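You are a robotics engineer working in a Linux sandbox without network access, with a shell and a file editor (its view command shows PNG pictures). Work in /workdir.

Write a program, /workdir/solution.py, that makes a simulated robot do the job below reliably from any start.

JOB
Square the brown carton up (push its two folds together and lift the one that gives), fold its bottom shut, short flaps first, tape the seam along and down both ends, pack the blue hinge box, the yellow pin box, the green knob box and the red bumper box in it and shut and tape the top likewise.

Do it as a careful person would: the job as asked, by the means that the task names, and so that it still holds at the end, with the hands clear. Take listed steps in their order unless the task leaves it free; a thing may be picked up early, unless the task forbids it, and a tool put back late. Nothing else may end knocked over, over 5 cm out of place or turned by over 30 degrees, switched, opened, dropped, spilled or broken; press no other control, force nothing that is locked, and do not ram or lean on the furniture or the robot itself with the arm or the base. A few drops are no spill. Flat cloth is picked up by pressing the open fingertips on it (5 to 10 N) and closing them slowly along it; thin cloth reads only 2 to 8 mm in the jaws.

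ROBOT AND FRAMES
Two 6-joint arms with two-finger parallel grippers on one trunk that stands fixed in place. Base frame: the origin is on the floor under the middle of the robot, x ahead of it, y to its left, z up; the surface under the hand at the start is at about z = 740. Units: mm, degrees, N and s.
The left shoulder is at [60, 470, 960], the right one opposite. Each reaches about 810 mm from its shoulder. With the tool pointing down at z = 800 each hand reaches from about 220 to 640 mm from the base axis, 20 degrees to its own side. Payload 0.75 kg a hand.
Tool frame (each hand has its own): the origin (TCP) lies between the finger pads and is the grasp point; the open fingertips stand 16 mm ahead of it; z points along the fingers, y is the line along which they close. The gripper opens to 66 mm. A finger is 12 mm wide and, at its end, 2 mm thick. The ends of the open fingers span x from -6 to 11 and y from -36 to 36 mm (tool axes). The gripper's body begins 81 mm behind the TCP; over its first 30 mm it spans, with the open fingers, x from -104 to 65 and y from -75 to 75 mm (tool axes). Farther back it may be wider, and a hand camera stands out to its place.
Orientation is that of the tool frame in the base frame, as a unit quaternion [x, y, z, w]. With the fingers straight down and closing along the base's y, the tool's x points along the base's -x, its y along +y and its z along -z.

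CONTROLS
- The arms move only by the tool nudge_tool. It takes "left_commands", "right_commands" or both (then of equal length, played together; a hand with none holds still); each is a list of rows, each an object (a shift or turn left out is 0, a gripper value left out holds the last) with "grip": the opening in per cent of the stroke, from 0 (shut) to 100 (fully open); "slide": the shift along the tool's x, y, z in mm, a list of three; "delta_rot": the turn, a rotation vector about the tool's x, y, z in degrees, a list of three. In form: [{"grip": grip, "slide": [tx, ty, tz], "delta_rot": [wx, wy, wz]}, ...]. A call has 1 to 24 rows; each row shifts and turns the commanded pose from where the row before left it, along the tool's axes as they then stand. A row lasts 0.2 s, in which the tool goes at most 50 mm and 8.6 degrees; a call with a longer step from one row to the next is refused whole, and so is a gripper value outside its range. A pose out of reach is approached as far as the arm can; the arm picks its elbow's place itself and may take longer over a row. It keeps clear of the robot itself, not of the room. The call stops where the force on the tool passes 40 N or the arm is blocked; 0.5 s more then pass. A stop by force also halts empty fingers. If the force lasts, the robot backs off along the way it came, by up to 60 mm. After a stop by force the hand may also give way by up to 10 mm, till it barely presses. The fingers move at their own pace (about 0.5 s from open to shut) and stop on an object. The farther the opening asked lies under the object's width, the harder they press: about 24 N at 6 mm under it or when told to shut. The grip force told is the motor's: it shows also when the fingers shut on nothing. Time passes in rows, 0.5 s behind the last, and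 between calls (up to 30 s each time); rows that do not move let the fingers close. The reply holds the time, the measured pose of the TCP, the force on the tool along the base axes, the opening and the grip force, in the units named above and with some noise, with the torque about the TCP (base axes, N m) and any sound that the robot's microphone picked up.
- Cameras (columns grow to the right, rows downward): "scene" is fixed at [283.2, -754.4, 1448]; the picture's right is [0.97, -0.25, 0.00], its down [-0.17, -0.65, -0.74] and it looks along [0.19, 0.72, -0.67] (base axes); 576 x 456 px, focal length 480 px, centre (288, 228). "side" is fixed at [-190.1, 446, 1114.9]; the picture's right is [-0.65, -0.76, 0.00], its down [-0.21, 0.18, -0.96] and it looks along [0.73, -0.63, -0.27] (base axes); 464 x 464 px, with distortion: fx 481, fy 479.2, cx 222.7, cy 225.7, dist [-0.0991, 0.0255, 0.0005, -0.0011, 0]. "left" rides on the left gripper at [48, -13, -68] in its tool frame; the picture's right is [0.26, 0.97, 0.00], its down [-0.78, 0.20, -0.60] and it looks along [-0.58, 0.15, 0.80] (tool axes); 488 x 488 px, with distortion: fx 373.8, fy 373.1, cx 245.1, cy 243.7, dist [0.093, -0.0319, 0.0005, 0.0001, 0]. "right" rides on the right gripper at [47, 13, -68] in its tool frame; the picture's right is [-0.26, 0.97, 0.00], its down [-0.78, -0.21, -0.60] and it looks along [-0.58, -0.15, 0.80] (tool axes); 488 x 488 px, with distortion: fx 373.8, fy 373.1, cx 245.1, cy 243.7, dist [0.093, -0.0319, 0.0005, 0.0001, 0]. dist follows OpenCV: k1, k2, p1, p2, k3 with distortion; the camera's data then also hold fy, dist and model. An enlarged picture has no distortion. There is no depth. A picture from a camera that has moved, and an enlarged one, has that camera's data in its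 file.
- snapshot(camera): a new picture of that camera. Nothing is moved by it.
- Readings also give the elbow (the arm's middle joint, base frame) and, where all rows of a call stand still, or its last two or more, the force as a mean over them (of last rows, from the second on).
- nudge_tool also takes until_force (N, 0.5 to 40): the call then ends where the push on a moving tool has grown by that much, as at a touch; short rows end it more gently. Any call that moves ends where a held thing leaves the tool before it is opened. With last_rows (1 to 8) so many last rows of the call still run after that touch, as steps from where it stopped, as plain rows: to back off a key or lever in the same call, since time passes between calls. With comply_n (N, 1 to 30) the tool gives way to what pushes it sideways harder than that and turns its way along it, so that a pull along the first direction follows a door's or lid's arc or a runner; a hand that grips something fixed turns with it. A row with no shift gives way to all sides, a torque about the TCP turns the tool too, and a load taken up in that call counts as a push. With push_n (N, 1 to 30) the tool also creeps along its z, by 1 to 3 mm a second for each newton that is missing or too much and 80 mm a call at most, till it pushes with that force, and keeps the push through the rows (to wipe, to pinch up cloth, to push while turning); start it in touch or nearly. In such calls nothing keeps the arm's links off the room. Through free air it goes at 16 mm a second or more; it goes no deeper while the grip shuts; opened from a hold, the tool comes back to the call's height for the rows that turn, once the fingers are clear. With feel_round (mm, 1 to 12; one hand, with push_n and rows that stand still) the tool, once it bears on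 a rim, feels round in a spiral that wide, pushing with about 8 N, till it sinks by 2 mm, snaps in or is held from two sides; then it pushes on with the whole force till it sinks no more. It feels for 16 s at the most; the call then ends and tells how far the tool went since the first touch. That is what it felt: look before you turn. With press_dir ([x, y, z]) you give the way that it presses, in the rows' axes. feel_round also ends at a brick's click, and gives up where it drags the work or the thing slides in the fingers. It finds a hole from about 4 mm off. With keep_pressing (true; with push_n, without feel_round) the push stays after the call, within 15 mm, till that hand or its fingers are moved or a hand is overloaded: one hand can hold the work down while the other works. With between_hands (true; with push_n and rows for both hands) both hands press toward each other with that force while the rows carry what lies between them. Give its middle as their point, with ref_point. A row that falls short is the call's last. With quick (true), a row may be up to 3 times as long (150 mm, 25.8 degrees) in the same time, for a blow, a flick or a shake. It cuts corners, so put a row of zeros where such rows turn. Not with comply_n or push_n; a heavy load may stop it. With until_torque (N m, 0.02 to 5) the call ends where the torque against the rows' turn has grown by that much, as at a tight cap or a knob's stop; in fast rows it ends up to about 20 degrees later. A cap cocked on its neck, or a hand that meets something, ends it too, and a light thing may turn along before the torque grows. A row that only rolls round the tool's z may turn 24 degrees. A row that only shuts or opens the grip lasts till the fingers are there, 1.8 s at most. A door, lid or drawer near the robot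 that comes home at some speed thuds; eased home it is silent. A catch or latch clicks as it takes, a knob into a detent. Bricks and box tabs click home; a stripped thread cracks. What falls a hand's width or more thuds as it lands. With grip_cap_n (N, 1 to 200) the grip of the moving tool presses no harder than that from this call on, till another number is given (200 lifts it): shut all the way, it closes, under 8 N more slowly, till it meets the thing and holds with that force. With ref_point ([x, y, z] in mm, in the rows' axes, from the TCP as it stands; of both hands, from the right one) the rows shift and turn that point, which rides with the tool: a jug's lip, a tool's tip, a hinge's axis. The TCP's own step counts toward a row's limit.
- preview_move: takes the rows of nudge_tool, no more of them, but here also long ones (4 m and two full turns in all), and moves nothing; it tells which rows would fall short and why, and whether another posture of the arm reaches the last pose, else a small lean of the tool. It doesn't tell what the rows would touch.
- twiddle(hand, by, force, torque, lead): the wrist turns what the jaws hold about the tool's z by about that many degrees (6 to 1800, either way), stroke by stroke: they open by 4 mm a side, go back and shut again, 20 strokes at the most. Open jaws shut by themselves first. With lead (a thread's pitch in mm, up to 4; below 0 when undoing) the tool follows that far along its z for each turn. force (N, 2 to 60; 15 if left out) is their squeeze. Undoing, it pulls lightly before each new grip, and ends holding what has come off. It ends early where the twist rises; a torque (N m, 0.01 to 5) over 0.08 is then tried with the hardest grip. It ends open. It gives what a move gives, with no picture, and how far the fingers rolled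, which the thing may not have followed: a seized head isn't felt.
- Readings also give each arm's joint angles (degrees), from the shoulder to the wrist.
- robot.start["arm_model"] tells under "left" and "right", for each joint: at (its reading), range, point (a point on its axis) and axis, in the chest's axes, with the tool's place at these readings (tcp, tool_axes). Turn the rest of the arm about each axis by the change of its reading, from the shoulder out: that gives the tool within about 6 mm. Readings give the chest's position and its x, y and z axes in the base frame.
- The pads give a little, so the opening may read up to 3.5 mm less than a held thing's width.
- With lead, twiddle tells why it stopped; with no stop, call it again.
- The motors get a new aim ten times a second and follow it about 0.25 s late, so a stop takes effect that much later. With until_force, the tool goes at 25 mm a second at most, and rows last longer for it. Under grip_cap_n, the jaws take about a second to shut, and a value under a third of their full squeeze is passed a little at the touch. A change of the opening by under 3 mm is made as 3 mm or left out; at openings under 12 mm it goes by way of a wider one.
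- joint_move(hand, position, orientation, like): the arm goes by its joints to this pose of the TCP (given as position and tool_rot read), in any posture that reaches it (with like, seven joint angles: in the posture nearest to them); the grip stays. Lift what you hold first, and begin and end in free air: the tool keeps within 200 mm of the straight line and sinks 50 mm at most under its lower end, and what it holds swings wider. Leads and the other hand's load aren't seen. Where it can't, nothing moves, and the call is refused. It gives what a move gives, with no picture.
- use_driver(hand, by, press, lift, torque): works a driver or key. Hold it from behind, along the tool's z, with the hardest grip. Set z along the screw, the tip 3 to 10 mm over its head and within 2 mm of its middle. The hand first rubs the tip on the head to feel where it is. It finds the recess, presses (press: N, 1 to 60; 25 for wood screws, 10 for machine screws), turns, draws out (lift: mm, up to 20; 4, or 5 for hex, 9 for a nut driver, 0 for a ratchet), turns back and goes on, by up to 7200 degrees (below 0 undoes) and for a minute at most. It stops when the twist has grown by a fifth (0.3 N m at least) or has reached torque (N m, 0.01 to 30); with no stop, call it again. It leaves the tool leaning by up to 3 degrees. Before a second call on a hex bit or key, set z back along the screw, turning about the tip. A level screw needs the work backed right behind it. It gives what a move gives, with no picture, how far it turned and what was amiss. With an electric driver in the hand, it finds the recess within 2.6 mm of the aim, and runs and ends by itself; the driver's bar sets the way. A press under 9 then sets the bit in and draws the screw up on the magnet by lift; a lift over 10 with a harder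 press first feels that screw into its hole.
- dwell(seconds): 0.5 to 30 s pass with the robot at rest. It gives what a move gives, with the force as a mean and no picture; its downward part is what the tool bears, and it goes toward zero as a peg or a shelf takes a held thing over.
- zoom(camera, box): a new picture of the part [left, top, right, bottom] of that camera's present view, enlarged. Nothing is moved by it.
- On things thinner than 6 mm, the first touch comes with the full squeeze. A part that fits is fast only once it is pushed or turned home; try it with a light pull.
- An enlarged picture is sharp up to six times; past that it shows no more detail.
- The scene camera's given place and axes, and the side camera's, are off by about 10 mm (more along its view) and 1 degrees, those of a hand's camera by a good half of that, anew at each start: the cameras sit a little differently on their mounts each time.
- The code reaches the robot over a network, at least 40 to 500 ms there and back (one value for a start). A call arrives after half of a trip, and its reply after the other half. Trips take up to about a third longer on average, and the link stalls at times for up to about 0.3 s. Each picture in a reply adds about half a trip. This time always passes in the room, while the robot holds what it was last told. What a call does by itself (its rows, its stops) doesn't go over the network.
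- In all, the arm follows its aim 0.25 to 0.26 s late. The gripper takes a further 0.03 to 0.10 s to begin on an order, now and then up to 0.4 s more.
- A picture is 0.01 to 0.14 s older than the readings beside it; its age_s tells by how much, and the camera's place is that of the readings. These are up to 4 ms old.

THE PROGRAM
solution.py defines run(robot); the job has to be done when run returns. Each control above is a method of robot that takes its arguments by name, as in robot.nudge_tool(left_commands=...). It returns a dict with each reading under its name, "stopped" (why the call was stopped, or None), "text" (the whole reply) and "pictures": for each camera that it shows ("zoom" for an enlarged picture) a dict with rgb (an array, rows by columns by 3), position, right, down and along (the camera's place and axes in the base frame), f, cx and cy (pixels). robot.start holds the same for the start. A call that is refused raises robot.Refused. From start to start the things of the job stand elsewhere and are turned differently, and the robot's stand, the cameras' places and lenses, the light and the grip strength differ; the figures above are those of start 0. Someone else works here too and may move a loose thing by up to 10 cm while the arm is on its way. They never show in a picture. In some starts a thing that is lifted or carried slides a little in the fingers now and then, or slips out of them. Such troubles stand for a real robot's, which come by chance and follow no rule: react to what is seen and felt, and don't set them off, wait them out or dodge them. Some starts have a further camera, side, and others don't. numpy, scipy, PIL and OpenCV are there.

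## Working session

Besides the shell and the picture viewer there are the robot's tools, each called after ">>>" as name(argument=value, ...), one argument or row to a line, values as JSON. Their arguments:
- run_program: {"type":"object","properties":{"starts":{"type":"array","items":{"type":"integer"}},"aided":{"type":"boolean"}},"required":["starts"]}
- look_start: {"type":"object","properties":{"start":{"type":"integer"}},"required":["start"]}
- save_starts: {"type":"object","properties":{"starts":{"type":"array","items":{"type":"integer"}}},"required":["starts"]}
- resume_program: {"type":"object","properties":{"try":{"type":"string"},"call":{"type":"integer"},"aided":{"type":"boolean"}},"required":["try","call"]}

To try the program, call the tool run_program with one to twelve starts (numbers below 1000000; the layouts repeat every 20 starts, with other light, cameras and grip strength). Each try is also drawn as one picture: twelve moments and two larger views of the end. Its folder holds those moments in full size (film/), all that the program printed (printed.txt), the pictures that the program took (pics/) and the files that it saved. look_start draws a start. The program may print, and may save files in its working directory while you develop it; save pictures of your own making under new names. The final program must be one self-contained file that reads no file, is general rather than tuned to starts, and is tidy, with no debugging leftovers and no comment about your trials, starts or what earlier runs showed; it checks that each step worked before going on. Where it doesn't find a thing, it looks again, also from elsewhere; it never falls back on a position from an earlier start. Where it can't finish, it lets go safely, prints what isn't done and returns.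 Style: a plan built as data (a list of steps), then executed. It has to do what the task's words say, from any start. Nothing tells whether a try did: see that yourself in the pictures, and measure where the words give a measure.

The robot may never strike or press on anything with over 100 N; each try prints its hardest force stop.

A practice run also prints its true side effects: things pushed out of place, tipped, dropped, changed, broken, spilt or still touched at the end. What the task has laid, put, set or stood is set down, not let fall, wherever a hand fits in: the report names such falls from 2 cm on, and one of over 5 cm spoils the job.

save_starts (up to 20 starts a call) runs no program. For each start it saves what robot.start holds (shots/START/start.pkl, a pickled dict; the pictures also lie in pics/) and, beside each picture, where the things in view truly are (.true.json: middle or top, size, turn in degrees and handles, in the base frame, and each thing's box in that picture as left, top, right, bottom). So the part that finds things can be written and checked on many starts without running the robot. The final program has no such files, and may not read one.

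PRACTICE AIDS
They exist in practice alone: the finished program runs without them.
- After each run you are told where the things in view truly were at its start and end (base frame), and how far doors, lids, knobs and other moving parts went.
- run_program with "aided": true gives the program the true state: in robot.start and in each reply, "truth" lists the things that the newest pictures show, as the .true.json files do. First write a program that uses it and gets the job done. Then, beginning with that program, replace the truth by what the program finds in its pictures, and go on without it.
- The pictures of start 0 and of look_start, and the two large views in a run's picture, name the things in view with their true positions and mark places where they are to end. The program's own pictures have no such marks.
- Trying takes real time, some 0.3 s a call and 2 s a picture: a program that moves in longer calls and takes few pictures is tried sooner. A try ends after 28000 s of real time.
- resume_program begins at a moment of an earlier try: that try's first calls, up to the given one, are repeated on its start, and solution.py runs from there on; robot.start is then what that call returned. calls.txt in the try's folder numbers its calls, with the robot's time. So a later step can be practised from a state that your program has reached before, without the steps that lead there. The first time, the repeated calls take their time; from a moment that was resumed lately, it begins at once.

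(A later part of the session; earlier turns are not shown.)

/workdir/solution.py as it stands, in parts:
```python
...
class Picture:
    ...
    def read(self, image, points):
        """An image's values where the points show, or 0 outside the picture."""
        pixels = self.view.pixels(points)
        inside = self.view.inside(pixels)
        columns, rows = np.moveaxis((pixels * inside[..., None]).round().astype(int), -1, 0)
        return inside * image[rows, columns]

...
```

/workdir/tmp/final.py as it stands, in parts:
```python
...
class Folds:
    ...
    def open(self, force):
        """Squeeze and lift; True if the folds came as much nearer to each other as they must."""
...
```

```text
truly, parts that move: brown carton left bottom flap turns from 90 (shut) to 0 (open) degrees: 0 at the start, 0 to 128.2 on the way, 89.7 at the end; brown carton front bottom flap turns from 90 (shut) to 0 (open) degrees: 0 at the start, -0.6 to 90.3 on the way, 90 at the end; brown carton left wall turns from 90 (shut) to 0 (open) degrees: 2 at the start, 2 to 135 on the way, 88.3 at the end; brown carton left top flap turns from 90 (shut) to 0 (open) degrees: 0 at the start, -1 to 125.2 on the way, 90 at the end; brown carton front top flap turns from 90 (shut) to 0 (open) degrees: 0 at the start, -2.6 to 90.5 on the way, 90.3 at the end; brown carton back bottom flap turns from 90 (shut) to 0 (open) degrees: 0 at the start, -1 to 90.4 on the way, 90 at the end; brown carton back wall turns from 90 (shut) to 0 (open) degrees: 178 at the start, 45 to 178 on the way, 91.7 at the end; brown carton right bottom flap turns from 90 (shut) to 0 (open) degrees: -0 at the start, -0 to 131.9 on the way, 89.7 at the end
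Done: the carton is packed and taped at both ends.

start 1591: the program ran to its end; ended at 1370 s after 743 calls; force stops 0; side effects: none; picture: runs/122_start1591/film.png
truly, at the start (base frame, mm): brown carton middle [444.0, -178.0, 742.0], turned -95.0 degrees; blue hinge box middle [395.0, 180.0, 769.0], turned -90.0 degrees; brown carton inside top [400.0, -174.0, 828.0], turned -95.0 degrees; yellow pin box middle [395.0, 65.0, 764.0], turned -90.0 degrees; green knob box middle [485.0, 180.0, 769.0], turned -90.0 degrees; red bumper box middle [485.0, 65.0, 761.0], turned -90.0 degrees; brown carton left bottom flap middle [358.0, -135.0, 749.0], turned to 0.0 degrees (shut 90.0, open 0.0); brown carton front bottom flap middle [350.0, -169.0, 742.0], turned to 0.0 degrees (shut 90.0, open 0.0); brown carton left wall middle [447.0, -143.0, 749.0], turned to 2.0 degrees (shut 90.0, open 0.0); spares board middle [440.0, 125.0, 744.0], turned -90.0 degrees; brown carton back bottom flap middle [335.0, -339.0, 752.0], turned to 0.0 degrees (shut 90.0, open 0.0); brown carton back wall middle [429.0, -347.0, 752.0], turned to 178.0 degrees (shut 90.0, open 0.0); brown carton left top flap middle [537.0, -151.0, 749.0], turned to 0.0 degrees (shut 90.0, open 0.0); brown carton front top flap middle [537.0, -186.0, 742.0], turned to 0.0 degrees (shut 90.0, open 0.0); brown carton back top flap middle [522.0, -355.0, 752.0], turned to 0.0 degrees (shut 90.0, open 0.0); carton leaflet middle [746.0, -216.0, 873.0], turned -104.0 degrees
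truly, at the end (base frame, mm): brown carton middle [451.0, -146.0, 792.0], turned -50.0 degrees; blue hinge box middle [396.0, -159.0, 766.0], turned -50.0 degrees; brown carton inside top [385.0, -202.0, 748.0], turned -50.0 degrees; yellow pin box middle [398.0, -279.0, 762.0], turned -44.0 degrees; green knob box middle [350.0, -206.0, 766.0], turned -51.0 degrees; red bumper box middle [449.0, -232.0, 760.0], turned -50.0 degrees; red tape gun middle [473.0, -549.0, 769.0], turned 10.0 degrees; brown carton right top flap middle [436.0, -265.0, 839.0], turned to 90.0 degrees (shut 90.0, open 0.0); brown carton right wall middle [464.0, -297.0, 792.0], turned to 88.5 degrees (shut 90.0, open 0.0); brown carton back top flap middle [354.0, -233.0, 843.0], turned to 90.2 degrees (shut 90.0, open 0.0); brown carton front top flap middle [418.0, -174.0, 843.0], turned to 90.3 degrees (shut 90.0, open 0.0); brown carton back wall middle [321.0, -261.0, 792.0], turned to 91.5 degrees (shut 90.0, open 0.0); carton leaflet middle [746.0, -216.0, 873.0], turned -104.0 degrees; brown carton back bottom flap middle [354.0, -233.0, 742.0], turned to 90.0 degrees (shut 90.0, open 0.0); brown carton left top flap middle [337.0, -142.0, 839.0], turned to 90.0 degrees (shut 90.0, open 0.0); brown carton front bottom flap middle [418.0, -174.0, 742.0], turned to 90.0 degrees (shut 90.0, open 0.0)
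truly, parts that move: brown carton left bottom flap turns from 90 (shut) to 0 (open) degrees: 0 at the start, 0 to 124.9 on the way, 89.7 at the end; brown carton front bottom flap turns from 90 (shut) to 0 (open) degrees: 0 at the start, -0.1 to 90.3 on the way, 90 at the end; brown carton left wall turns from 90 (shut) to 0 (open) degrees: 2 at the start, 2 to 135 on the way, 88.5 at the end; brown carton back bottom flap turns from 90 (shut) to 0 (open) degrees: 0 at the start, -0.5 to 90.4 on the way, 90 at the end; brown carton back wall turns from 90 (shut) to 0 (open) degrees: 178 at the start, 45 to 178 on the way, 91.5 at the end; brown carton left top flap turns from 90 (shut) to 0 (open) degrees: 0 at the start, -0.8 to 125.2 on the way, 90 at the end; brown carton front top flap turns from 90 (shut) to 0 (open) degrees: 0 at the start, -2.8 to 90.3 on the way, 90.3 at the end; brown carton back top flap turns from 90 (shut) to 0 (open) degrees: 0 at the start, -7.8 to 90.3 on the way, 90.2 at the end
Could not pack the blue hinge box: stopped in row 7 (right hand): the held thing left the tool; the commanded pose is now the measured one.
Done: the carton is packed and taped at both ends.

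start 1613: the program ran to its end; ended at 1414 s after 698 calls; force stops 0; side effects: none; picture: runs/122_start1613/film.png
truly, at the start (base frame, mm): brown carton middle [466.0, -177.0, 742.0], turned -92.0 degrees; blue hinge box middle [425.0, 196.0, 769.0], turned -104.0 degrees; brown carton inside top [421.0, -176.0, 828.0], turned -92.0 degrees; yellow pin box middle [397.0, 85.0, 764.0], turned -104.0 degrees; green knob box middle [512.0, 174.0, 769.0], turned -104.0 degrees; red bumper box middle [484.0, 62.0, 761.0], turned -104.0 degrees; spares board middle [455.0, 132.0, 744.0], turned -104.0 degrees; brown carton front bottom flap middle [372.0, -175.0, 742.0], turned to 0.0 degrees (shut 90.0, open 0.0); brown carton left bottom flap middle [377.0, -140.0, 749.0], turned to 0.0 degrees (shut 90.0, open 0.0); brown carton back bottom flap middle [367.0, -345.0, 752.0], turned to 0.0 degrees (shut 90.0, open 0.0); brown carton left wall middle [467.0, -142.0, 749.0], turned to 2.0 degrees (shut 90.0, open 0.0); brown carton back wall middle [461.0, -347.0, 752.0], turned to 178.0 degrees (shut 90.0, open 0.0); brown carton right bottom flap middle [370.0, -380.0, 745.0], turned to -0.0 degrees (shut 90.0, open 0.0); brown carton right wall middle [460.0, -383.0, 745.0], turned to 2.0 degrees (shut 90.0, open 0.0); brown carton left top flap middle [556.0, -145.0, 749.0], turned to 0.0 degrees (shut 90.0, open 0.0); brown carton front top flap middle [559.0, -180.0, 742.0], turned to 0.0 degrees (shut 90.0, open 0.0)
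truly, at the end (base frame, mm): brown carton middle [457.0, -151.0, 792.0], turned -53.0 degrees; blue hinge box middle [402.0, -164.0, 766.0], turned -52.0 degrees; brown carton inside top [388.0, -203.0, 748.0], turned -53.0 degrees; yellow pin box middle [401.0, -281.0, 762.0], turned -51.0 degrees; green knob box middle [352.0, -209.0, 766.0], turned -51.0 degrees; red bumper box middle [455.0, -236.0, 760.0], turned -52.0 degrees; red tape gun middle [475.0, -591.0, 769.0], turned 4.0 degrees; brown carton right top flap middle [436.0, -268.0, 839.0], turned to 90.0 degrees (shut 90.0, open 0.0); brown carton right wall middle [463.0, -302.0, 792.0], turned to 88.4 degrees (shut 90.0, open 0.0); brown carton back top flap middle [356.0, -233.0, 843.0], turned to 90.2 degrees (shut 90.0, open 0.0); brown carton right bottom flap middle [436.0, -268.0, 745.0], turned to 89.7 degrees (shut 90.0, open 0.0); brown carton front top flap middle [423.0, -177.0, 843.0], turned to 90.3 degrees (shut 90.0, open 0.0); brown carton back wall middle [322.0, -259.0, 792.0], turned to 91.6 degrees (shut 90.0, open 0.0); carton leaflet middle [714.0, -207.0, 873.0], turned -86.0 degrees; brown carton back bottom flap middle [356.0, -233.0, 742.0], turned to 90.0 degrees (shut 90.0, open 0.0); spares board middle [455.0, 132.0, 744.0], turned -104.0 degrees
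truly, parts that move: brown carton front bottom flap turns from 90 (shut) to 0 (open) degrees: 0 at the start, -0.4 to 90.3 on the way, 90 at the end; brown carton left bottom flap turns from 90 (shut) to 0 (open) degrees: 0 at the start, 0 to 125.5 on the way, 89.7 at the end; brown carton back bottom flap turns from 90 (shut) to 0 (open) degrees: 0 at the start, -0.7 to 90.3 on the way, 90 at the end; brown carton left wall turns from 90 (shut) to 0 (open) degrees: 2 at the start, 2 to 135 on the way, 88.4 at the end; brown carton back wall turns from 90 (shut) to 0 (open) degrees: 178 at the start, 45 to 178 on the way, 91.6 at the end; brown carton right bottom flap turns from 90 (shut) to 0 (open) degrees: -0 at the start, -0 to 132.7 on the way, 89.7 at the end; brown carton right wall turns from 90 (shut) to 0 (open) degrees: 2 at the start, 2 to 135 on the way, 88.4 at the end; brown carton left top flap turns from 90 (shut) to 0 (open) degrees: 0 at the start, -0.3 to 125.1 on the way, 90 at the end
Done: the carton is packed and taped at both ends.

start 1634: the program ran to its end; ended at 1357 s after 691 calls; force stops 0; side effects: none; picture: runs/122_start1634/film.png
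truly, at the start (base frame, mm): brown carton middle [449.0, -124.0, 742.0], turned -100.0 degrees; blue hinge box middle [388.0, 191.0, 769.0], turned -88.0 degrees; brown carton inside top [405.0, -116.0, 828.0], turned -100.0 degrees; yellow pin box middle [392.0, 77.0, 764.0], turned -88.0 degrees; green knob box middle [478.0, 194.0, 769.0], turned -88.0 degrees; red bumper box middle [482.0, 79.0, 761.0], turned -88.0 degrees; brown carton left bottom flap middle [367.0, -74.0, 749.0], turned to 0.0 degrees (shut 90.0, open 0.0); brown carton front bottom flap middle [357.0, -107.0, 742.0], turned to 0.0 degrees (shut 90.0, open 0.0); brown carton left wall middle [456.0, -90.0, 749.0], turned to 2.0 degrees (shut 90.0, open 0.0); brown carton back bottom flap middle [327.0, -275.0, 752.0], turned to 0.0 degrees (shut 90.0, open 0.0); brown carton back wall middle [419.0, -291.0, 752.0], turned to 178.0 degrees (shut 90.0, open 0.0); spares board middle [435.0, 138.0, 744.0], turned -88.0 degrees; brown carton right bottom flap middle [324.0, -310.0, 745.0], turned to -0.0 degrees (shut 90.0, open 0.0); brown carton left top flap middle [544.0, -106.0, 749.0], turned to 0.0 degrees (shut 90.0, open 0.0); brown carton right wall middle [413.0, -326.0, 745.0], turned to 2.0 degrees (shut 90.0, open 0.0); brown carton front top flap middle [542.0, -141.0, 742.0], turned to 0.0 degrees (shut 90.0, open 0.0)
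truly, at the end (base frame, mm): brown carton middle [458.0, -148.0, 792.0], turned -50.0 degrees; blue hinge box middle [405.0, -162.0, 766.0], turned -48.0 degrees; brown carton inside top [392.0, -204.0, 748.0], turned -50.0 degrees; yellow pin box middle [405.0, -278.0, 762.0], turned -45.0 degrees; green knob box middle [352.0, -206.0, 766.0], turned -49.0 degrees; red bumper box middle [456.0, -229.0, 760.0], turned -50.0 degrees; red tape gun middle [477.0, -551.0, 769.0], turned 12.0 degrees; spares board middle [435.0, 138.0, 744.0], turned -88.0 degrees
truly, parts that move: brown carton left bottom flap turns from 90 (shut) to 0 (open) degrees: 0 at the start, 0 to 128.7 on the way, 89.7 at the end; brown carton front bottom flap turns from 90 (shut) to 0 (open) degrees: 0 at the start, -0.8 to 90.3 on the way, 90 at the end; brown carton left wall turns from 90 (shut) to 0 (open) degrees: 2 at the start, 2 to 135 on the way, 88.8 at the end; brown carton back bottom flap turns from 90 (shut) to 0 (open) degrees: 0 at the start, -1.1 to 90.3 on the way, 90 at the end; brown carton back wall turns from 90 (shut) to 0 (open) degrees: 178 at the start, 45 to 178 on the way, 91.2 at the end; brown carton right bottom flap turns from 90 (shut) to 0 (open) degrees: -0 at the start, -0 to 132.6 on the way, 89.7 at the end; brown carton left top flap turns from 90 (shut) to 0 (open) degrees: 0 at the start, 0 to 125.1 on the way, 90 at the end; brown carton right wall turns from 90 (shut) to 0 (open) degrees: 2 at the start, 2 to 135 on the way, 88.8 at the end
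Done: the carton is packed and taped at both ends.

start 1655: the program ran to its end; ended at 1524 s after 767 calls; force stops 0; side effects: none; picture: runs/122_start1655/film.png
truly, at the start (base frame, mm): brown carton middle [422.0, -169.0, 742.0], turned -105.0 degrees; blue hinge box middle [444.0, 210.0, 769.0], turned -113.0 degrees; brown carton inside top [379.0, -158.0, 828.0], turned -105.0 degrees; yellow pin box middle [399.0, 104.0, 764.0], turned -113.0 degrees; green knob box middle [527.0, 174.0, 769.0], turned -113.0 degrees; red bumper box middle [482.0, 68.0, 761.0], turned -113.0 degrees; brown carton left bottom flap middle [344.0, -112.0, 749.0], turned to 0.0 degrees (shut 90.0, open 0.0); brown carton front bottom flap middle [331.0, -145.0, 742.0], turned to 0.0 degrees (shut 90.0, open 0.0); brown carton left wall middle [431.0, -136.0, 749.0], turned to 2.0 degrees (shut 90.0, open 0.0); brown carton back bottom flap middle [288.0, -309.0, 752.0], turned to 0.0 degrees (shut 90.0, open 0.0); spares board middle [464.0, 141.0, 744.0], turned -113.0 degrees; brown carton left top flap middle [518.0, -159.0, 749.0], turned to 0.0 degrees (shut 90.0, open 0.0); brown carton back wall middle [378.0, -334.0, 752.0], turned to 178.0 degrees (shut 90.0, open 0.0); brown carton front top flap middle [513.0, -194.0, 742.0], turned to 0.0 degrees (shut 90.0, open 0.0); brown carton right bottom flap middle [282.0, -344.0, 745.0], turned to -0.0 degrees (shut 90.0, open 0.0); brown carton right wall middle [369.0, -368.0, 745.0], turned to 2.0 degrees (shut 90.0, open 0.0)
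truly, at the end (base frame, mm): brown carton middle [461.0, -149.0, 792.0], turned -50.0 degrees; blue hinge box middle [407.0, -165.0, 766.0], turned -49.0 degrees; brown carton inside top [395.0, -206.0, 748.0], turned -50.0 degrees; yellow pin box middle [407.0, -276.0, 762.0], turned -45.0 degrees; green knob box middle [351.0, -207.0, 767.0], turned -49.0 degrees; red bumper box middle [462.0, -232.0, 760.0], turned -50.0 degrees; red tape gun middle [473.0, -579.0, 769.0], turned -3.0 degrees; brown carton right top flap middle [446.0, -267.0, 839.0], turned to 90.0 degrees (shut 90.0, open 0.0); brown carton right wall middle [475.0, -300.0, 792.0], turned to 88.9 degrees (shut 90.0, open 0.0); brown carton back top flap middle [364.0, -236.0, 843.0], turned to 90.2 degrees (shut 90.0, open 0.0); brown carton right bottom flap middle [446.0, -267.0, 745.0], turned to 89.7 degrees (shut 90.0, open 0.0); brown carton front top flap middle [428.0, -177.0, 843.0], turned to 90.3 degrees (shut 90.0, open 0.0); brown carton back wall middle [331.0, -264.0, 792.0], turned to 91.1 degrees (shut 90.0, open 0.0); carton leaflet middle [734.0, -240.0, 873.0], turned -93.0 degrees; brown carton back bottom flap middle [364.0, -236.0, 742.0], turned to 90.0 degrees (shut 90.0, open 0.0); brown carton left top flap middle [345.0, -147.0, 839.0], turned to 90.0 degrees (shut 90.0, open 0.0)
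truly, parts that move: brown carton left bottom flap turns from 90 (shut) to 0 (open) degrees: 0 at the start, 0 to 127.3 on the way, 89.7 at the end; brown carton front bottom flap turns from 90 (shut) to 0 (open) degrees: 0 at the start, -1 to 90.3 on the way, 90 at the end; brown carton left wall turns from 90 (shut) to 0 (open) degrees: 2 at the start, 2 to 135 on the way, 88.9 at the end; brown carton back bottom flap turns from 90 (shut) to 0 (open) degrees: 0 at the start, -1.7 to 90.3 on the way, 90 at the end; brown carton left top flap turns from 90 (shut) to 0 (open) degrees: 0 at the start, -0.6 to 125.1 on the way, 90 at the end; brown carton back wall turns from 90 (shut) to 0 (open) degrees: 178 at the start, 45 to 178 on the way, 91.1 at the end; brown carton front top flap turns from 90 (shut) to 0 (open) degrees: 0 at the start, -3.1 to 90.5 on the way, 90.3 at the end; brown carton right bottom flap turns from 90 (shut) to 0 (open) degrees: -0 at the start, -0 to 132.2 on the way, 89.7 at the end
Could not pack the blue hinge box: stopped in row 3 (left hand): the held thing left the tool; the commanded pose is now the measured one.
Could not pack the blue hinge box: stopped in row 5 (right hand): the held thing left the tool; the commanded pose is now the measured one.
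Could not pack the green knob box: stopped in row 3 (left hand): the held thing left the tool; the commanded pose is now the measured one.
Done: the carton is packed and taped at both ends.

start 1676: the program ran to its end; ended at 1563 s after 698 calls; force stops 0; side effects: none; picture: runs/122_start1676/film.png
truly, at the start (base frame, mm): brown carton middle [463.0, -189.0, 742.0], turned -83.0 degrees; blue hinge box middle [356.0, 166.0, 769.0], turned -69.0 degrees; brown carton inside top [418.0, -194.0, 828.0], turned -83.0 degrees; yellow pin box middle [397.0, 59.0, 764.0], turned -69.0 degrees; green knob box middle [440.0, 199.0, 769.0], turned -69.0 degrees; red bumper box middle [481.0, 92.0, 761.0], turned -69.0 degrees; spares board middle [417.0, 131.0, 744.0], turned -69.0 degrees; brown carton left bottom flap middle [369.0, -164.0, 749.0], turned to 0.0 degrees (shut 90.0, open 0.0); brown carton front bottom flap middle [369.0, -200.0, 742.0], turned to 0.0 degrees (shut 90.0, open 0.0); brown carton left wall middle [459.0, -154.0, 749.0], turned to 2.0 degrees (shut 90.0, open 0.0); brown carton back bottom flap middle [389.0, -368.0, 752.0], turned to 0.0 degrees (shut 90.0, open 0.0); brown carton back wall middle [482.0, -358.0, 752.0], turned to 178.0 degrees (shut 90.0, open 0.0); brown carton right bottom flap middle [397.0, -403.0, 745.0], turned to -0.0 degrees (shut 90.0, open 0.0); brown carton left top flap middle [548.0, -144.0, 749.0], turned to 0.0 degrees (shut 90.0, open 0.0); brown carton front top flap middle [556.0, -178.0, 742.0], turned to 0.0 degrees (shut 90.0, open 0.0); brown carton right wall middle [486.0, -393.0, 745.0], turned to 2.0 degrees (shut 90.0, open 0.0)
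truly, at the end (base frame, mm): brown carton middle [465.0, -149.0, 792.0], turned -49.0 degrees; blue hinge box middle [408.0, -160.0, 766.0], turned -49.0 degrees; brown carton inside top [399.0, -205.0, 748.0], turned -49.0 degrees; yellow pin box middle [414.0, -279.0, 762.0], turned -44.0 degrees; green knob box middle [359.0, -206.0, 766.0], turned -50.0 degrees; red bumper box middle [465.0, -232.0, 760.0], turned -49.0 degrees; red tape gun middle [476.0, -568.0, 769.0], turned 9.0 degrees; brown carton right top flap middle [450.0, -263.0, 839.0], turned to 90.0 degrees (shut 90.0, open 0.0); brown carton right wall middle [477.0, -297.0, 792.0], turned to 90.7 degrees (shut 90.0, open 0.0); brown carton back top flap middle [364.0, -232.0, 843.0], turned to 90.2 degrees (shut 90.0, open 0.0); brown carton right bottom flap middle [450.0, -263.0, 745.0], turned to 89.7 degrees (shut 90.0, open 0.0); brown carton front top flap middle [432.0, -177.0, 843.0], turned to 90.3 degrees (shut 90.0, open 0.0); brown carton back wall middle [331.0, -260.0, 792.0], turned to 89.3 degrees (shut 90.0, open 0.0); carton leaflet middle [732.0, -219.0, 873.0], turned -87.0 degrees; brown carton back bottom flap middle [364.0, -232.0, 742.0], turned to 90.0 degrees (shut 90.0, open 0.0); brown carton left top flap middle [347.0, -145.0, 839.0], turned to 90.0 degrees (shut 90.0, open 0.0)
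truly, parts that move: brown carton left bottom flap turns from 90 (shut) to 0 (open) degrees: 0 at the start, 0 to 130.7 on the way, 89.7 at the end; brown carton front bottom flap turns from 90 (shut) to 0 (open) degrees: 0 at the start, -0.9 to 90.3 on the way, 90 at the end; brown carton left wall turns from 90 (shut) to 0 (open) degrees: 2 at the start, 2 to 135 on the way, 90.7 at the end; brown carton back bottom flap turns from 90 (shut) to 0 (open) degrees: 0 at the start, 0 to 90.4 on the way, 90 at the end; brown carton back wall turns from 90 (shut) to 0 (open) degrees: 178 at the start, 45 to 178 on the way, 89.3 at the end; brown carton right bottom flap turns from 90 (shut) to 0 (open) degrees: -0 at the start, -0 to 132.6 on the way, 89.7 at the end; brown carton left top flap turns from 90 (shut) to 0 (open) degrees: 0 at the start, 0 to 125.2 on the way, 90 at the end; brown carton front top flap turns from 90 (shut) to 0 (open) degrees: 0 at the start, -4.3 to 90.7 on the way, 90.3 at the end
Done: the carton is packed and taped at both ends.

start 1683: the program ran to its end; ended at 1284 s after 703 calls; force stops 0; side effects: none; picture: runs/122_start1683/film.png
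truly, at the start (base frame, mm): brown carton middle [427.0, -151.0, 742.0], turned -87.0 degrees; blue hinge box middle [378.0, 180.0, 769.0], turned -83.0 degrees; brown carton inside top [382.0, -153.0, 828.0], turned -87.0 degrees; yellow pin box middle [392.0, 66.0, 764.0], turned -83.0 degrees; green knob box middle [467.0, 191.0, 769.0], turned -83.0 degrees; red bumper box middle [481.0, 76.0, 761.0], turned -83.0 degrees; brown carton left bottom flap middle [336.0, -120.0, 749.0], turned to 0.0 degrees (shut 90.0, open 0.0); brown carton front bottom flap middle [333.0, -155.0, 742.0], turned to 0.0 degrees (shut 90.0, open 0.0); brown carton left wall middle [425.0, -116.0, 749.0], turned to 2.0 degrees (shut 90.0, open 0.0); spares board middle [429.0, 131.0, 744.0], turned -83.0 degrees; brown carton back bottom flap middle [341.0, -325.0, 752.0], turned to 0.0 degrees (shut 90.0, open 0.0); brown carton left top flap middle [515.0, -112.0, 749.0], turned to 0.0 degrees (shut 90.0, open 0.0); brown carton front top flap middle [521.0, -146.0, 742.0], turned to 0.0 degrees (shut 90.0, open 0.0); brown carton back wall middle [435.0, -320.0, 752.0], turned to 178.0 degrees (shut 90.0, open 0.0); brown carton right bottom flap middle [347.0, -360.0, 745.0], turned to -0.0 degrees (shut 90.0, open 0.0); brown carton right wall middle [436.0, -356.0, 745.0], turned to 2.0 degrees (shut 90.0, open 0.0)
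truly, at the end (base frame, mm): brown carton middle [454.0, -147.0, 792.0], turned -49.0 degrees; blue hinge box middle [394.0, -167.0, 766.0], turned -47.0 degrees; brown carton inside top [389.0, -204.0, 748.0], turned -49.0 degrees; yellow pin box middle [404.0, -275.0, 762.0], turned -41.0 degrees; green knob box middle [349.0, -213.0, 766.0], turned -50.0 degrees; red bumper box middle [457.0, -230.0, 760.0], turned -49.0 degrees; red tape gun middle [489.0, -564.0, 769.0], turned 9.0 degrees; brown carton right top flap middle [441.0, -265.0, 839.0], turned to 90.0 degrees (shut 90.0, open 0.0); brown carton right wall middle [470.0, -297.0, 792.0], turned to 88.7 degrees (shut 90.0, open 0.0); brown carton back top flap middle [358.0, -235.0, 843.0], turned to 90.2 degrees (shut 90.0, open 0.0); carton leaflet middle [698.0, -216.0, 873.0], turned -92.0 degrees; brown carton right bottom flap middle [441.0, -265.0, 745.0], turned to 89.7 degrees (shut 90.0, open 0.0); brown carton front top flap middle [422.0, -175.0, 843.0], turned to 90.3 degrees (shut 90.0, open 0.0); brown carton back wall middle [326.0, -264.0, 792.0], turned to 91.3 degrees (shut 90.0, open 0.0); brown carton back bottom flap middle [358.0, -235.0, 742.0], turned to 90.0 degrees (shut 90.0, open 0.0); brown carton left top flap middle [339.0, -145.0, 839.0], turned to 90.0 degrees (shut 90.0, open 0.0)
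truly, parts that move: brown carton left bottom flap turns from 90 (shut) to 0 (open) degrees: 0 at the start, 0 to 129.4 on the way, 89.7 at the end; brown carton front bottom flap turns from 90 (shut) to 0 (open) degrees: 0 at the start, -0.8 to 90.3 on the way, 90 at the end; brown carton left wall turns from 90 (shut) to 0 (open) degrees: 2 at the start, 2 to 135 on the way, 88.7 at the end; brown carton back bottom flap turns from 90 (shut) to 0 (open) degrees: 0 at the start, -1.2 to 90.4 on the way, 90 at the end; brown carton left top flap turns from 90 (shut) to 0 (open) degrees: 0 at the start, 0 to 125.2 on the way, 90 at the end; brown carton front top flap turns from 90 (shut) to 0 (open) degrees: 0 at the start, -3.7 to 90.5 on the way, 90.3 at the end; brown carton back wall turns from 90 (shut) to 0 (open) degrees: 178 at the start, 45 to 178 on the way, 91.3 at the end; brown carton right bottom flap turns from 90 (shut) to 0 (open) degrees: -0 at the start, -0 to 132.1 on the way, 89.7 at the end
Done: the carton is packed and taped at both ends.

start 1700: the program ran to its end; ended at 1363 s after 720 calls; force stops 0; side effects: none; picture: runs/122_start1700/film.png
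truly, at the start (base frame, mm): brown carton middle [431.0, -144.0, 742.0], turned -105.0 degrees; blue hinge box middle [395.0, 180.0, 769.0], turned -90.0 degrees; brown carton inside top [388.0, -132.0, 828.0], turned -105.0 degrees; yellow pin box middle [395.0, 65.0, 764.0], turned -90.0 degrees; green knob box middle [485.0, 180.0, 769.0], turned -90.0 degrees; red bumper box middle [485.0, 65.0, 761.0], turned -90.0 degrees; spares board middle [440.0, 125.0, 744.0], turned -90.0 degrees; brown carton left bottom flap middle [354.0, -86.0, 749.0], turned to 0.0 degrees (shut 90.0, open 0.0); brown carton front bottom flap middle [341.0, -119.0, 742.0], turned to 0.0 degrees (shut 90.0, open 0.0); brown carton left wall middle [440.0, -110.0, 749.0], turned to 2.0 degrees (shut 90.0, open 0.0); brown carton back bottom flap middle [296.0, -283.0, 752.0], turned to 0.0 degrees (shut 90.0, open 0.0); brown carton back wall middle [386.0, -307.0, 752.0], turned to 178.0 degrees (shut 90.0, open 0.0); brown carton right bottom flap middle [290.0, -318.0, 745.0], turned to -0.0 degrees (shut 90.0, open 0.0); brown carton right wall middle [377.0, -342.0, 745.0], turned to 2.0 degrees (shut 90.0, open 0.0); brown carton left top flap middle [527.0, -133.0, 749.0], turned to 0.0 degrees (shut 90.0, open 0.0); brown carton front top flap middle [522.0, -168.0, 742.0], turned to 0.0 degrees (shut 90.0, open 0.0)
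truly, at the end (base frame, mm): brown carton middle [464.0, -149.0, 792.0], turned -49.0 degrees; blue hinge box middle [405.0, -168.0, 766.0], turned -47.0 degrees; brown carton inside top [399.0, -205.0, 748.0], turned -49.0 degrees; yellow pin box middle [412.0, -282.0, 762.0], turned -42.0 degrees; green knob box middle [358.0, -212.0, 766.0], turned -49.0 degrees; red bumper box middle [460.0, -231.0, 760.0], turned -49.0 degrees; red tape gun middle [478.0, -567.0, 769.0], turned 19.0 degrees; brown carton right wall middle [479.0, -299.0, 792.0], turned to 88.5 degrees (shut 90.0, open 0.0); brown carton back top flap middle [368.0, -237.0, 843.0], turned to 90.2 degrees (shut 90.0, open 0.0); brown carton front top flap middle [432.0, -177.0, 843.0], turned to 90.3 degrees (shut 90.0, open 0.0); brown carton back wall middle [335.0, -265.0, 792.0], turned to 91.5 degrees (shut 90.0, open 0.0); carton leaflet middle [765.0, -236.0, 873.0], turned -88.0 degrees; brown carton back bottom flap middle [368.0, -237.0, 742.0], turned to 90.0 degrees (shut 90.0, open 0.0); brown carton left top flap middle [349.0, -146.0, 839.0], turned to 90.0 degrees (shut 90.0, open 0.0); brown carton front bottom flap middle [432.0, -177.0, 742.0], turned to 90.0 degrees (shut 90.0, open 0.0); spares board middle [440.0, 125.0, 744.0], turned -90.0 degrees
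truly, parts that move: brown carton left bottom flap turns from 90 (shut) to 0 (open) degrees: 0 at the start, 0 to 129 on the way, 89.7 at the end; brown carton front bottom flap turns from 90 (shut) to 0 (open) degrees: 0 at the start, -0.8 to 90.3 on the way, 90 at the end; brown carton left wall turns from 90 (shut) to 0 (open) degrees: 2 at the start, 2 to 135 on the way, 88.5 at the end; brown carton back bottom flap turns from 90 (shut) to 0 (open) degrees: 0 at the start, -1.1 to 90.4 on the way, 90 at the end; brown carton back wall turns from 90 (shut) to 0 (open) degrees: 178 at the start, 45 to 178 on the way, 91.5 at the end; brown carton right bottom flap turns from 90 (shut) to 0 (open) degrees: -0 at the start, -0 to 132.2 on the way, 89.7 at the end; brown carton right wall turns from 90 (shut) to 0 (open) degrees: 2 at the start, 2 to 135 on the way, 88.5 at the end; brown carton left top flap turns from 90 (shut) to 0 (open) degrees: 0 at the start, -0.7 to 125.2 on the way, 90 at the end
Could not pack the yellow pin box: stopped in row 3 (left hand): the held thing left the tool; the commanded pose is now the measured one.
Done: the carton is packed and taped at both ends.

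start 1725: the program ran to its end; ended at 1333 s after 722 calls; force stops 0; side effects: none; picture: runs/122_start1725/film.png
truly, at the start (base frame, mm): brown carton middle [431.0, -179.0, 742.0], turned -107.0 degrees; blue hinge box middle [412.0, 192.0, 769.0], turned -97.0 degrees; brown carton inside top [388.0, -166.0, 828.0], turned -107.0 degrees; yellow pin box middle [397.0, 78.0, 764.0], turned -97.0 degrees; green knob box middle [502.0, 181.0, 769.0], turned -97.0 degrees; red bumper box middle [487.0, 66.0, 761.0], turned -97.0 degrees; brown carton back bottom flap middle [291.0, -314.0, 752.0], turned to 0.0 degrees (shut 90.0, open 0.0); brown carton front bottom flap middle [341.0, -151.0, 742.0], turned to 0.0 degrees (shut 90.0, open 0.0); brown carton back wall middle [381.0, -342.0, 752.0], turned to 178.0 degrees (shut 90.0, open 0.0); brown carton left bottom flap middle [356.0, -119.0, 749.0], turned to 0.0 degrees (shut 90.0, open 0.0); brown carton left wall middle [441.0, -146.0, 749.0], turned to 2.0 degrees (shut 90.0, open 0.0); spares board middle [450.0, 132.0, 744.0], turned -97.0 degrees; brown carton right bottom flap middle [284.0, -348.0, 745.0], turned to -0.0 degrees (shut 90.0, open 0.0); brown carton right wall middle [370.0, -375.0, 745.0], turned to 2.0 degrees (shut 90.0, open 0.0); brown carton back top flap middle [470.0, -369.0, 752.0], turned to 0.0 degrees (shut 90.0, open 0.0); brown carton front top flap middle [521.0, -207.0, 742.0], turned to 0.0 degrees (shut 90.0, open 0.0)
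truly, at the end (base frame, mm): brown carton middle [469.0, -153.0, 792.0], turned -50.0 degrees; blue hinge box middle [411.0, -168.0, 766.0], turned -49.0 degrees; brown carton inside top [403.0, -208.0, 748.0], turned -50.0 degrees; yellow pin box middle [414.0, -285.0, 762.0], turned -45.0 degrees; green knob box middle [363.0, -212.0, 766.0], turned -51.0 degrees; red bumper box middle [469.0, -240.0, 760.0], turned -51.0 degrees; red tape gun middle [477.0, -572.0, 769.0], turned -1.0 degrees; spares board middle [450.0, 132.0, 744.0], turned -97.0 degrees
truly, parts that move: brown carton back bottom flap turns from 90 (shut) to 0 (open) degrees: 0 at the start, -1.7 to 90.3 on the way, 90 at the end; brown carton front bottom flap turns from 90 (shut) to 0 (open) degrees: 0 at the start, -0.8 to 90.3 on the way, 90 at the end; brown carton back wall turns from 90 (shut) to 0 (open) degrees: 178 at the start, 45 to 178 on the way, 91.8 at the end; brown carton left bottom flap turns from 90 (shut) to 0 (open) degrees: 0 at the start, 0 to 127.3 on the way, 89.7 at the end; brown carton left wall turns from 90 (shut) to 0 (open) degrees: 2 at the start, 2 to 135 on the way, 88.2 at the end; brown carton right bottom flap turns from 90 (shut) to 0 (open) degrees: -0 at the start, -0 to 132.9 on the way, 89.7 at the end; brown carton right wall turns from 90 (shut) to 0 (open) degrees: 2 at the start, 2 to 135 on the way, 88.2 at the end; brown carton back top flap turns from 90 (shut) to 0 (open) degrees: 0 at the start, -7 to 90.3 on the way, 90.2 at the end
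Done: the carton is packed and taped at both ends.

start 1752: the program ran to its end; ended at 1315 s after 713 calls; force stops 0; side effects: none; picture: runs/122_start1752/film.png
truly, at the start (base frame, mm): brown carton middle [465.0, -182.0, 742.0], turned -89.0 degrees; blue hinge box middle [392.0, 183.0, 769.0], turned -87.0 degrees; brown carton inside top [420.0, -183.0, 828.0], turned -89.0 degrees; yellow pin box middle [397.0, 68.0, 764.0], turned -87.0 degrees; green knob box middle [482.0, 187.0, 769.0], turned -87.0 degrees; red bumper box middle [487.0, 72.0, 761.0], turned -87.0 degrees; brown carton front bottom flap middle [371.0, -184.0, 742.0], turned to 0.0 degrees (shut 90.0, open 0.0); brown carton left bottom flap middle [374.0, -149.0, 749.0], turned to 0.0 degrees (shut 90.0, open 0.0); brown carton back bottom flap middle [374.0, -354.0, 752.0], turned to 0.0 degrees (shut 90.0, open 0.0); brown carton left wall middle [464.0, -147.0, 749.0], turned to 2.0 degrees (shut 90.0, open 0.0); brown carton back wall middle [468.0, -352.0, 752.0], turned to 178.0 degrees (shut 90.0, open 0.0); brown carton right bottom flap middle [378.0, -389.0, 745.0], turned to -0.0 degrees (shut 90.0, open 0.0); brown carton front top flap middle [558.0, -181.0, 742.0], turned to 0.0 degrees (shut 90.0, open 0.0); brown carton left top flap middle [554.0, -146.0, 749.0], turned to 0.0 degrees (shut 90.0, open 0.0); brown carton back top flap middle [561.0, -351.0, 752.0], turned to 0.0 degrees (shut 90.0, open 0.0); carton leaflet middle [729.0, -248.0, 873.0], turned -85.0 degrees
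truly, at the end (base frame, mm): brown carton middle [455.0, -152.0, 792.0], turned -51.0 degrees; blue hinge box middle [399.0, -170.0, 766.0], turned -49.0 degrees; brown carton inside top [388.0, -207.0, 748.0], turned -51.0 degrees; yellow pin box middle [399.0, -279.0, 762.0], turned -49.0 degrees; green knob box middle [353.0, -217.0, 766.0], turned -52.0 degrees; red bumper box middle [453.0, -236.0, 760.0], turned -50.0 degrees; red tape gun middle [473.0, -550.0, 769.0], turned 0.0 degrees; brown carton right wall middle [466.0, -304.0, 792.0], turned to 88.2 degrees (shut 90.0, open 0.0); spares board middle [439.0, 130.0, 744.0], turned -87.0 degrees; brown carton right top flap middle [438.0, -271.0, 839.0], turned to 90.0 degrees (shut 90.0, open 0.0)
truly, parts that move: brown carton front bottom flap turns from 90 (shut) to 0 (open) degrees: 0 at the start, -1.3 to 90.3 on the way, 90 at the end; brown carton left bottom flap turns from 90 (shut) to 0 (open) degrees: 0 at the start, 0 to 126.4 on the way, 89.7 at the end; brown carton back bottom flap turns from 90 (shut) to 0 (open) degrees: 0 at the start, -1.5 to 90.4 on the way, 90 at the end; brown carton left wall turns from 90 (shut) to 0 (open) degrees: 2 at the start, 2 to 135 on the way, 88.2 at the end; brown carton back wall turns from 90 (shut) to 0 (open) degrees: 178 at the start, 45 to 178 on the way, 91.8 at the end; brown carton right bottom flap turns from 90 (shut) to 0 (open) degrees: -0 at the start, -0 to 132 on the way, 89.7 at the end; brown carton front top flap turns from 90 (shut) to 0 (open) degrees: 0 at the start, -6.2 to 90.5 on the way, 90.3 at the end; brown carton left top flap turns from 90 (shut) to 0 (open) degrees: 0 at the start, 0 to 125.2 on the way, 90 at the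 end
Done: the carton is packed and taped at both ends.
```

```bash
cd /workdir && cmp solution.py final_v6.py && echo same && python3 dev/ends.py 122 && ls -la tmp/a.png && cat dev/ends.py
```

```text
same
-rw-r--r-- 1 agent agent 3124967 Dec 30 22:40 tmp/a.png
"""dev/ends.py RUNPREFIX n : the n-th last .. pictures of each try (tape checks of the top)"""
import cv2, sys, glob, numpy as np, os
rows = []
for d in sorted(glob.glob(f'/workdir/runs/{sys.argv[1]}_start*')):
    if 'Done' not in open(d + '/printed.txt').read(): continue
    p = sorted(glob.glob(d + '/pics/*.png'), key=lambda f: int(os.path.basename(f).split('_')[0]))
    lefts = [i for i, f in enumerate(p) if f.endswith('_left.png')]
    i = lefts[-1]
    ims = [p[i - 1], p[i]]
    t = [cv2.resize(cv2.imread(f), (300, 300), interpolation=cv2.INTER_AREA) for f in ims]
    cv2.putText(t[0], d.split('_start')[1], (4, 18), 0, 0.7, (0, 255, 0), 2)
    rows.append(np.hstack(t))
while len(rows) % 3: rows.append(rows[0] * 0)
cv2.imwrite('/workdir/tmp/a.png', np.vstack([np.hstack(rows[i:i + 3]) for i in range(0, len(rows), 3)]))
```

View /workdir/tmp/a.png

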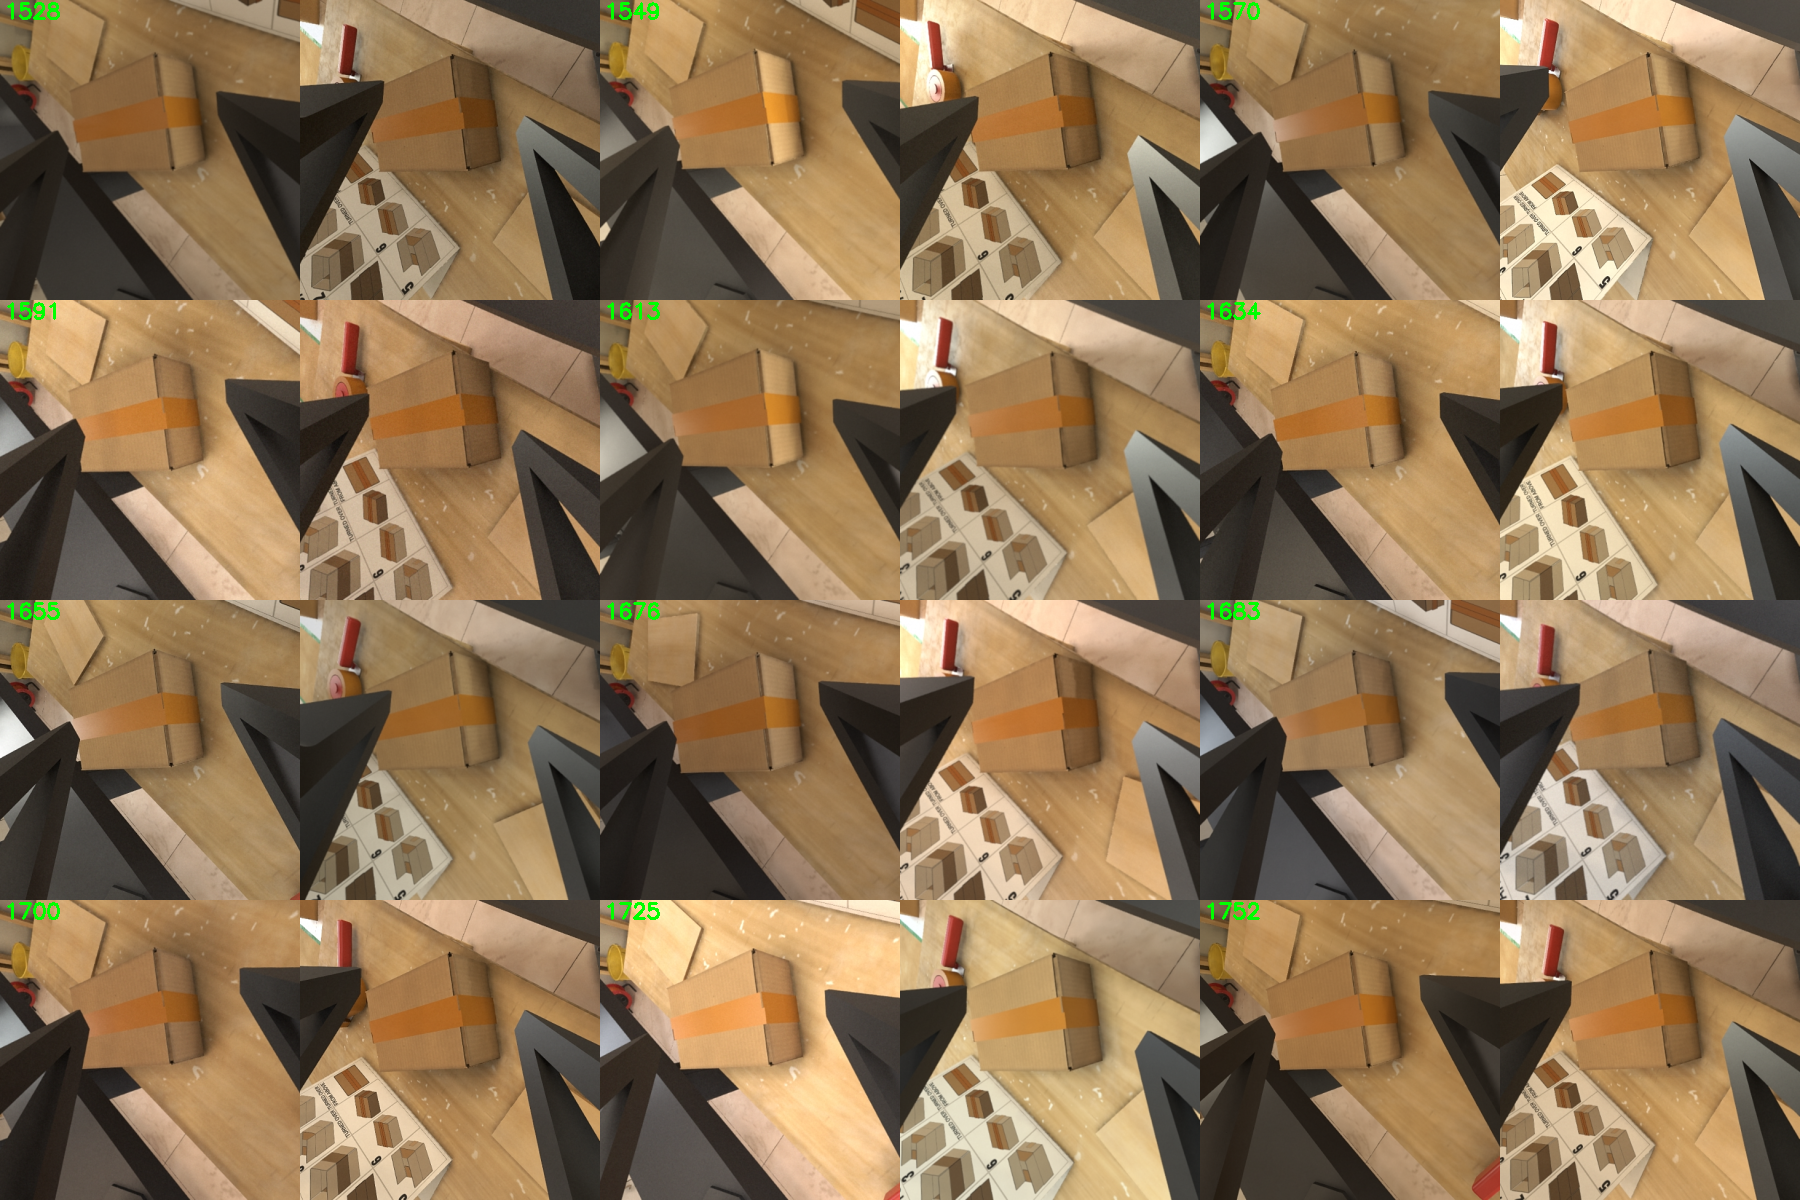

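```bash
cd /workdir && ls -d runs/122_* && ls runs/122_start1528 runs/122_start1528/film && for d in runs/122_start*; do echo "== $d"; tail -n 3 $d/printed.txt; done
```

```text
runs/122_start1528
runs/122_start1549
runs/122_start1570
runs/122_start1591
runs/122_start1613
runs/122_start1634
runs/122_start1655
runs/122_start1676
runs/122_start1683
runs/122_start1700
runs/122_start1725
runs/122_start1752
runs/122_start1528:
calls.txt
film
film.png
pics
printed.txt
solution.py

runs/122_start1528/film:
00_0s.png
01_41s.png
02_81s.png
03_140s.png
04_210s.png
05_297s.png
06_453s.png
07_627s.png
08_821s.png
09_965s.png
10_1132s.png
11_1289s.png
== runs/122_start1528
Done: the carton is packed and taped at both ends.
== runs/122_start1549
Could not pack the yellow pin box: stopped in row 1 (left hand): the held thing left the tool; the commanded pose is now the measured one.
Done: the carton is packed and taped at both ends.
== runs/122_start1570
Done: the carton is packed and taped at both ends.
== runs/122_start1591
Could not pack the blue hinge box: stopped in row 7 (right hand): the held thing left the tool; the commanded pose is now the measured one.
Done: the carton is packed and taped at both ends.
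== runs/122_start1613
Done: the carton is packed and taped at both ends.
== runs/122_start1634
Done: the carton is packed and taped at both ends.
== runs/122_start1655
Could not pack the blue hinge box: stopped in row 5 (right hand): the held thing left the tool; the commanded pose is now the measured one.
Could not pack the green knob box: stopped in row 3 (left hand): the held thing left the tool; the commanded pose is now the measured one.
Done: the carton is packed and taped at both ends.
== runs/122_start1676
Done: the carton is packed and taped at both ends.
== runs/122_start1683
Done: the carton is packed and taped at both ends.
== runs/122_start1700
Could not pack the yellow pin box: stopped in row 3 (left hand): the held thing left the tool; the commanded pose is now the measured one.
Done: the carton is packed and taped at both ends.
== runs/122_start1725
Done: the carton is packed and taped at both ends.
== runs/122_start1752
Done: the carton is packed and taped at both ends.
```

```bash
cd /workdir && for d in runs/122_start*; do cmp -s $d/solution.py solution.py && echo "$d same" || echo "$d DIFFERENT"; done; grep -c "held thing left" runs/122_start*/printed.txt; python3 -c "import ast;ast.parse(open('solution.py').read());print('parses')"
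```

```text
runs/122_start1528 same
runs/122_start1549 same
runs/122_start1570 same
runs/122_start1591 same
runs/122_start1613 same
runs/122_start1634 same
runs/122_start1655 same
runs/122_start1676 same
runs/122_start1683 same
runs/122_start1700 same
runs/122_start1725 same
runs/122_start1752 same
runs/122_start1528/printed.txt:0
runs/122_start1549/printed.txt:1
runs/122_start1570/printed.txt:0
runs/122_start1591/printed.txt:1
runs/122_start1613/printed.txt:0
runs/122_start1634/printed.txt:0
runs/122_start1655/printed.txt:3
runs/122_start1676/printed.txt:0
runs/122_start1683/printed.txt:0
runs/122_start1700/printed.txt:1
runs/122_start1725/printed.txt:0
runs/122_start1752/printed.txt:0
parses
```

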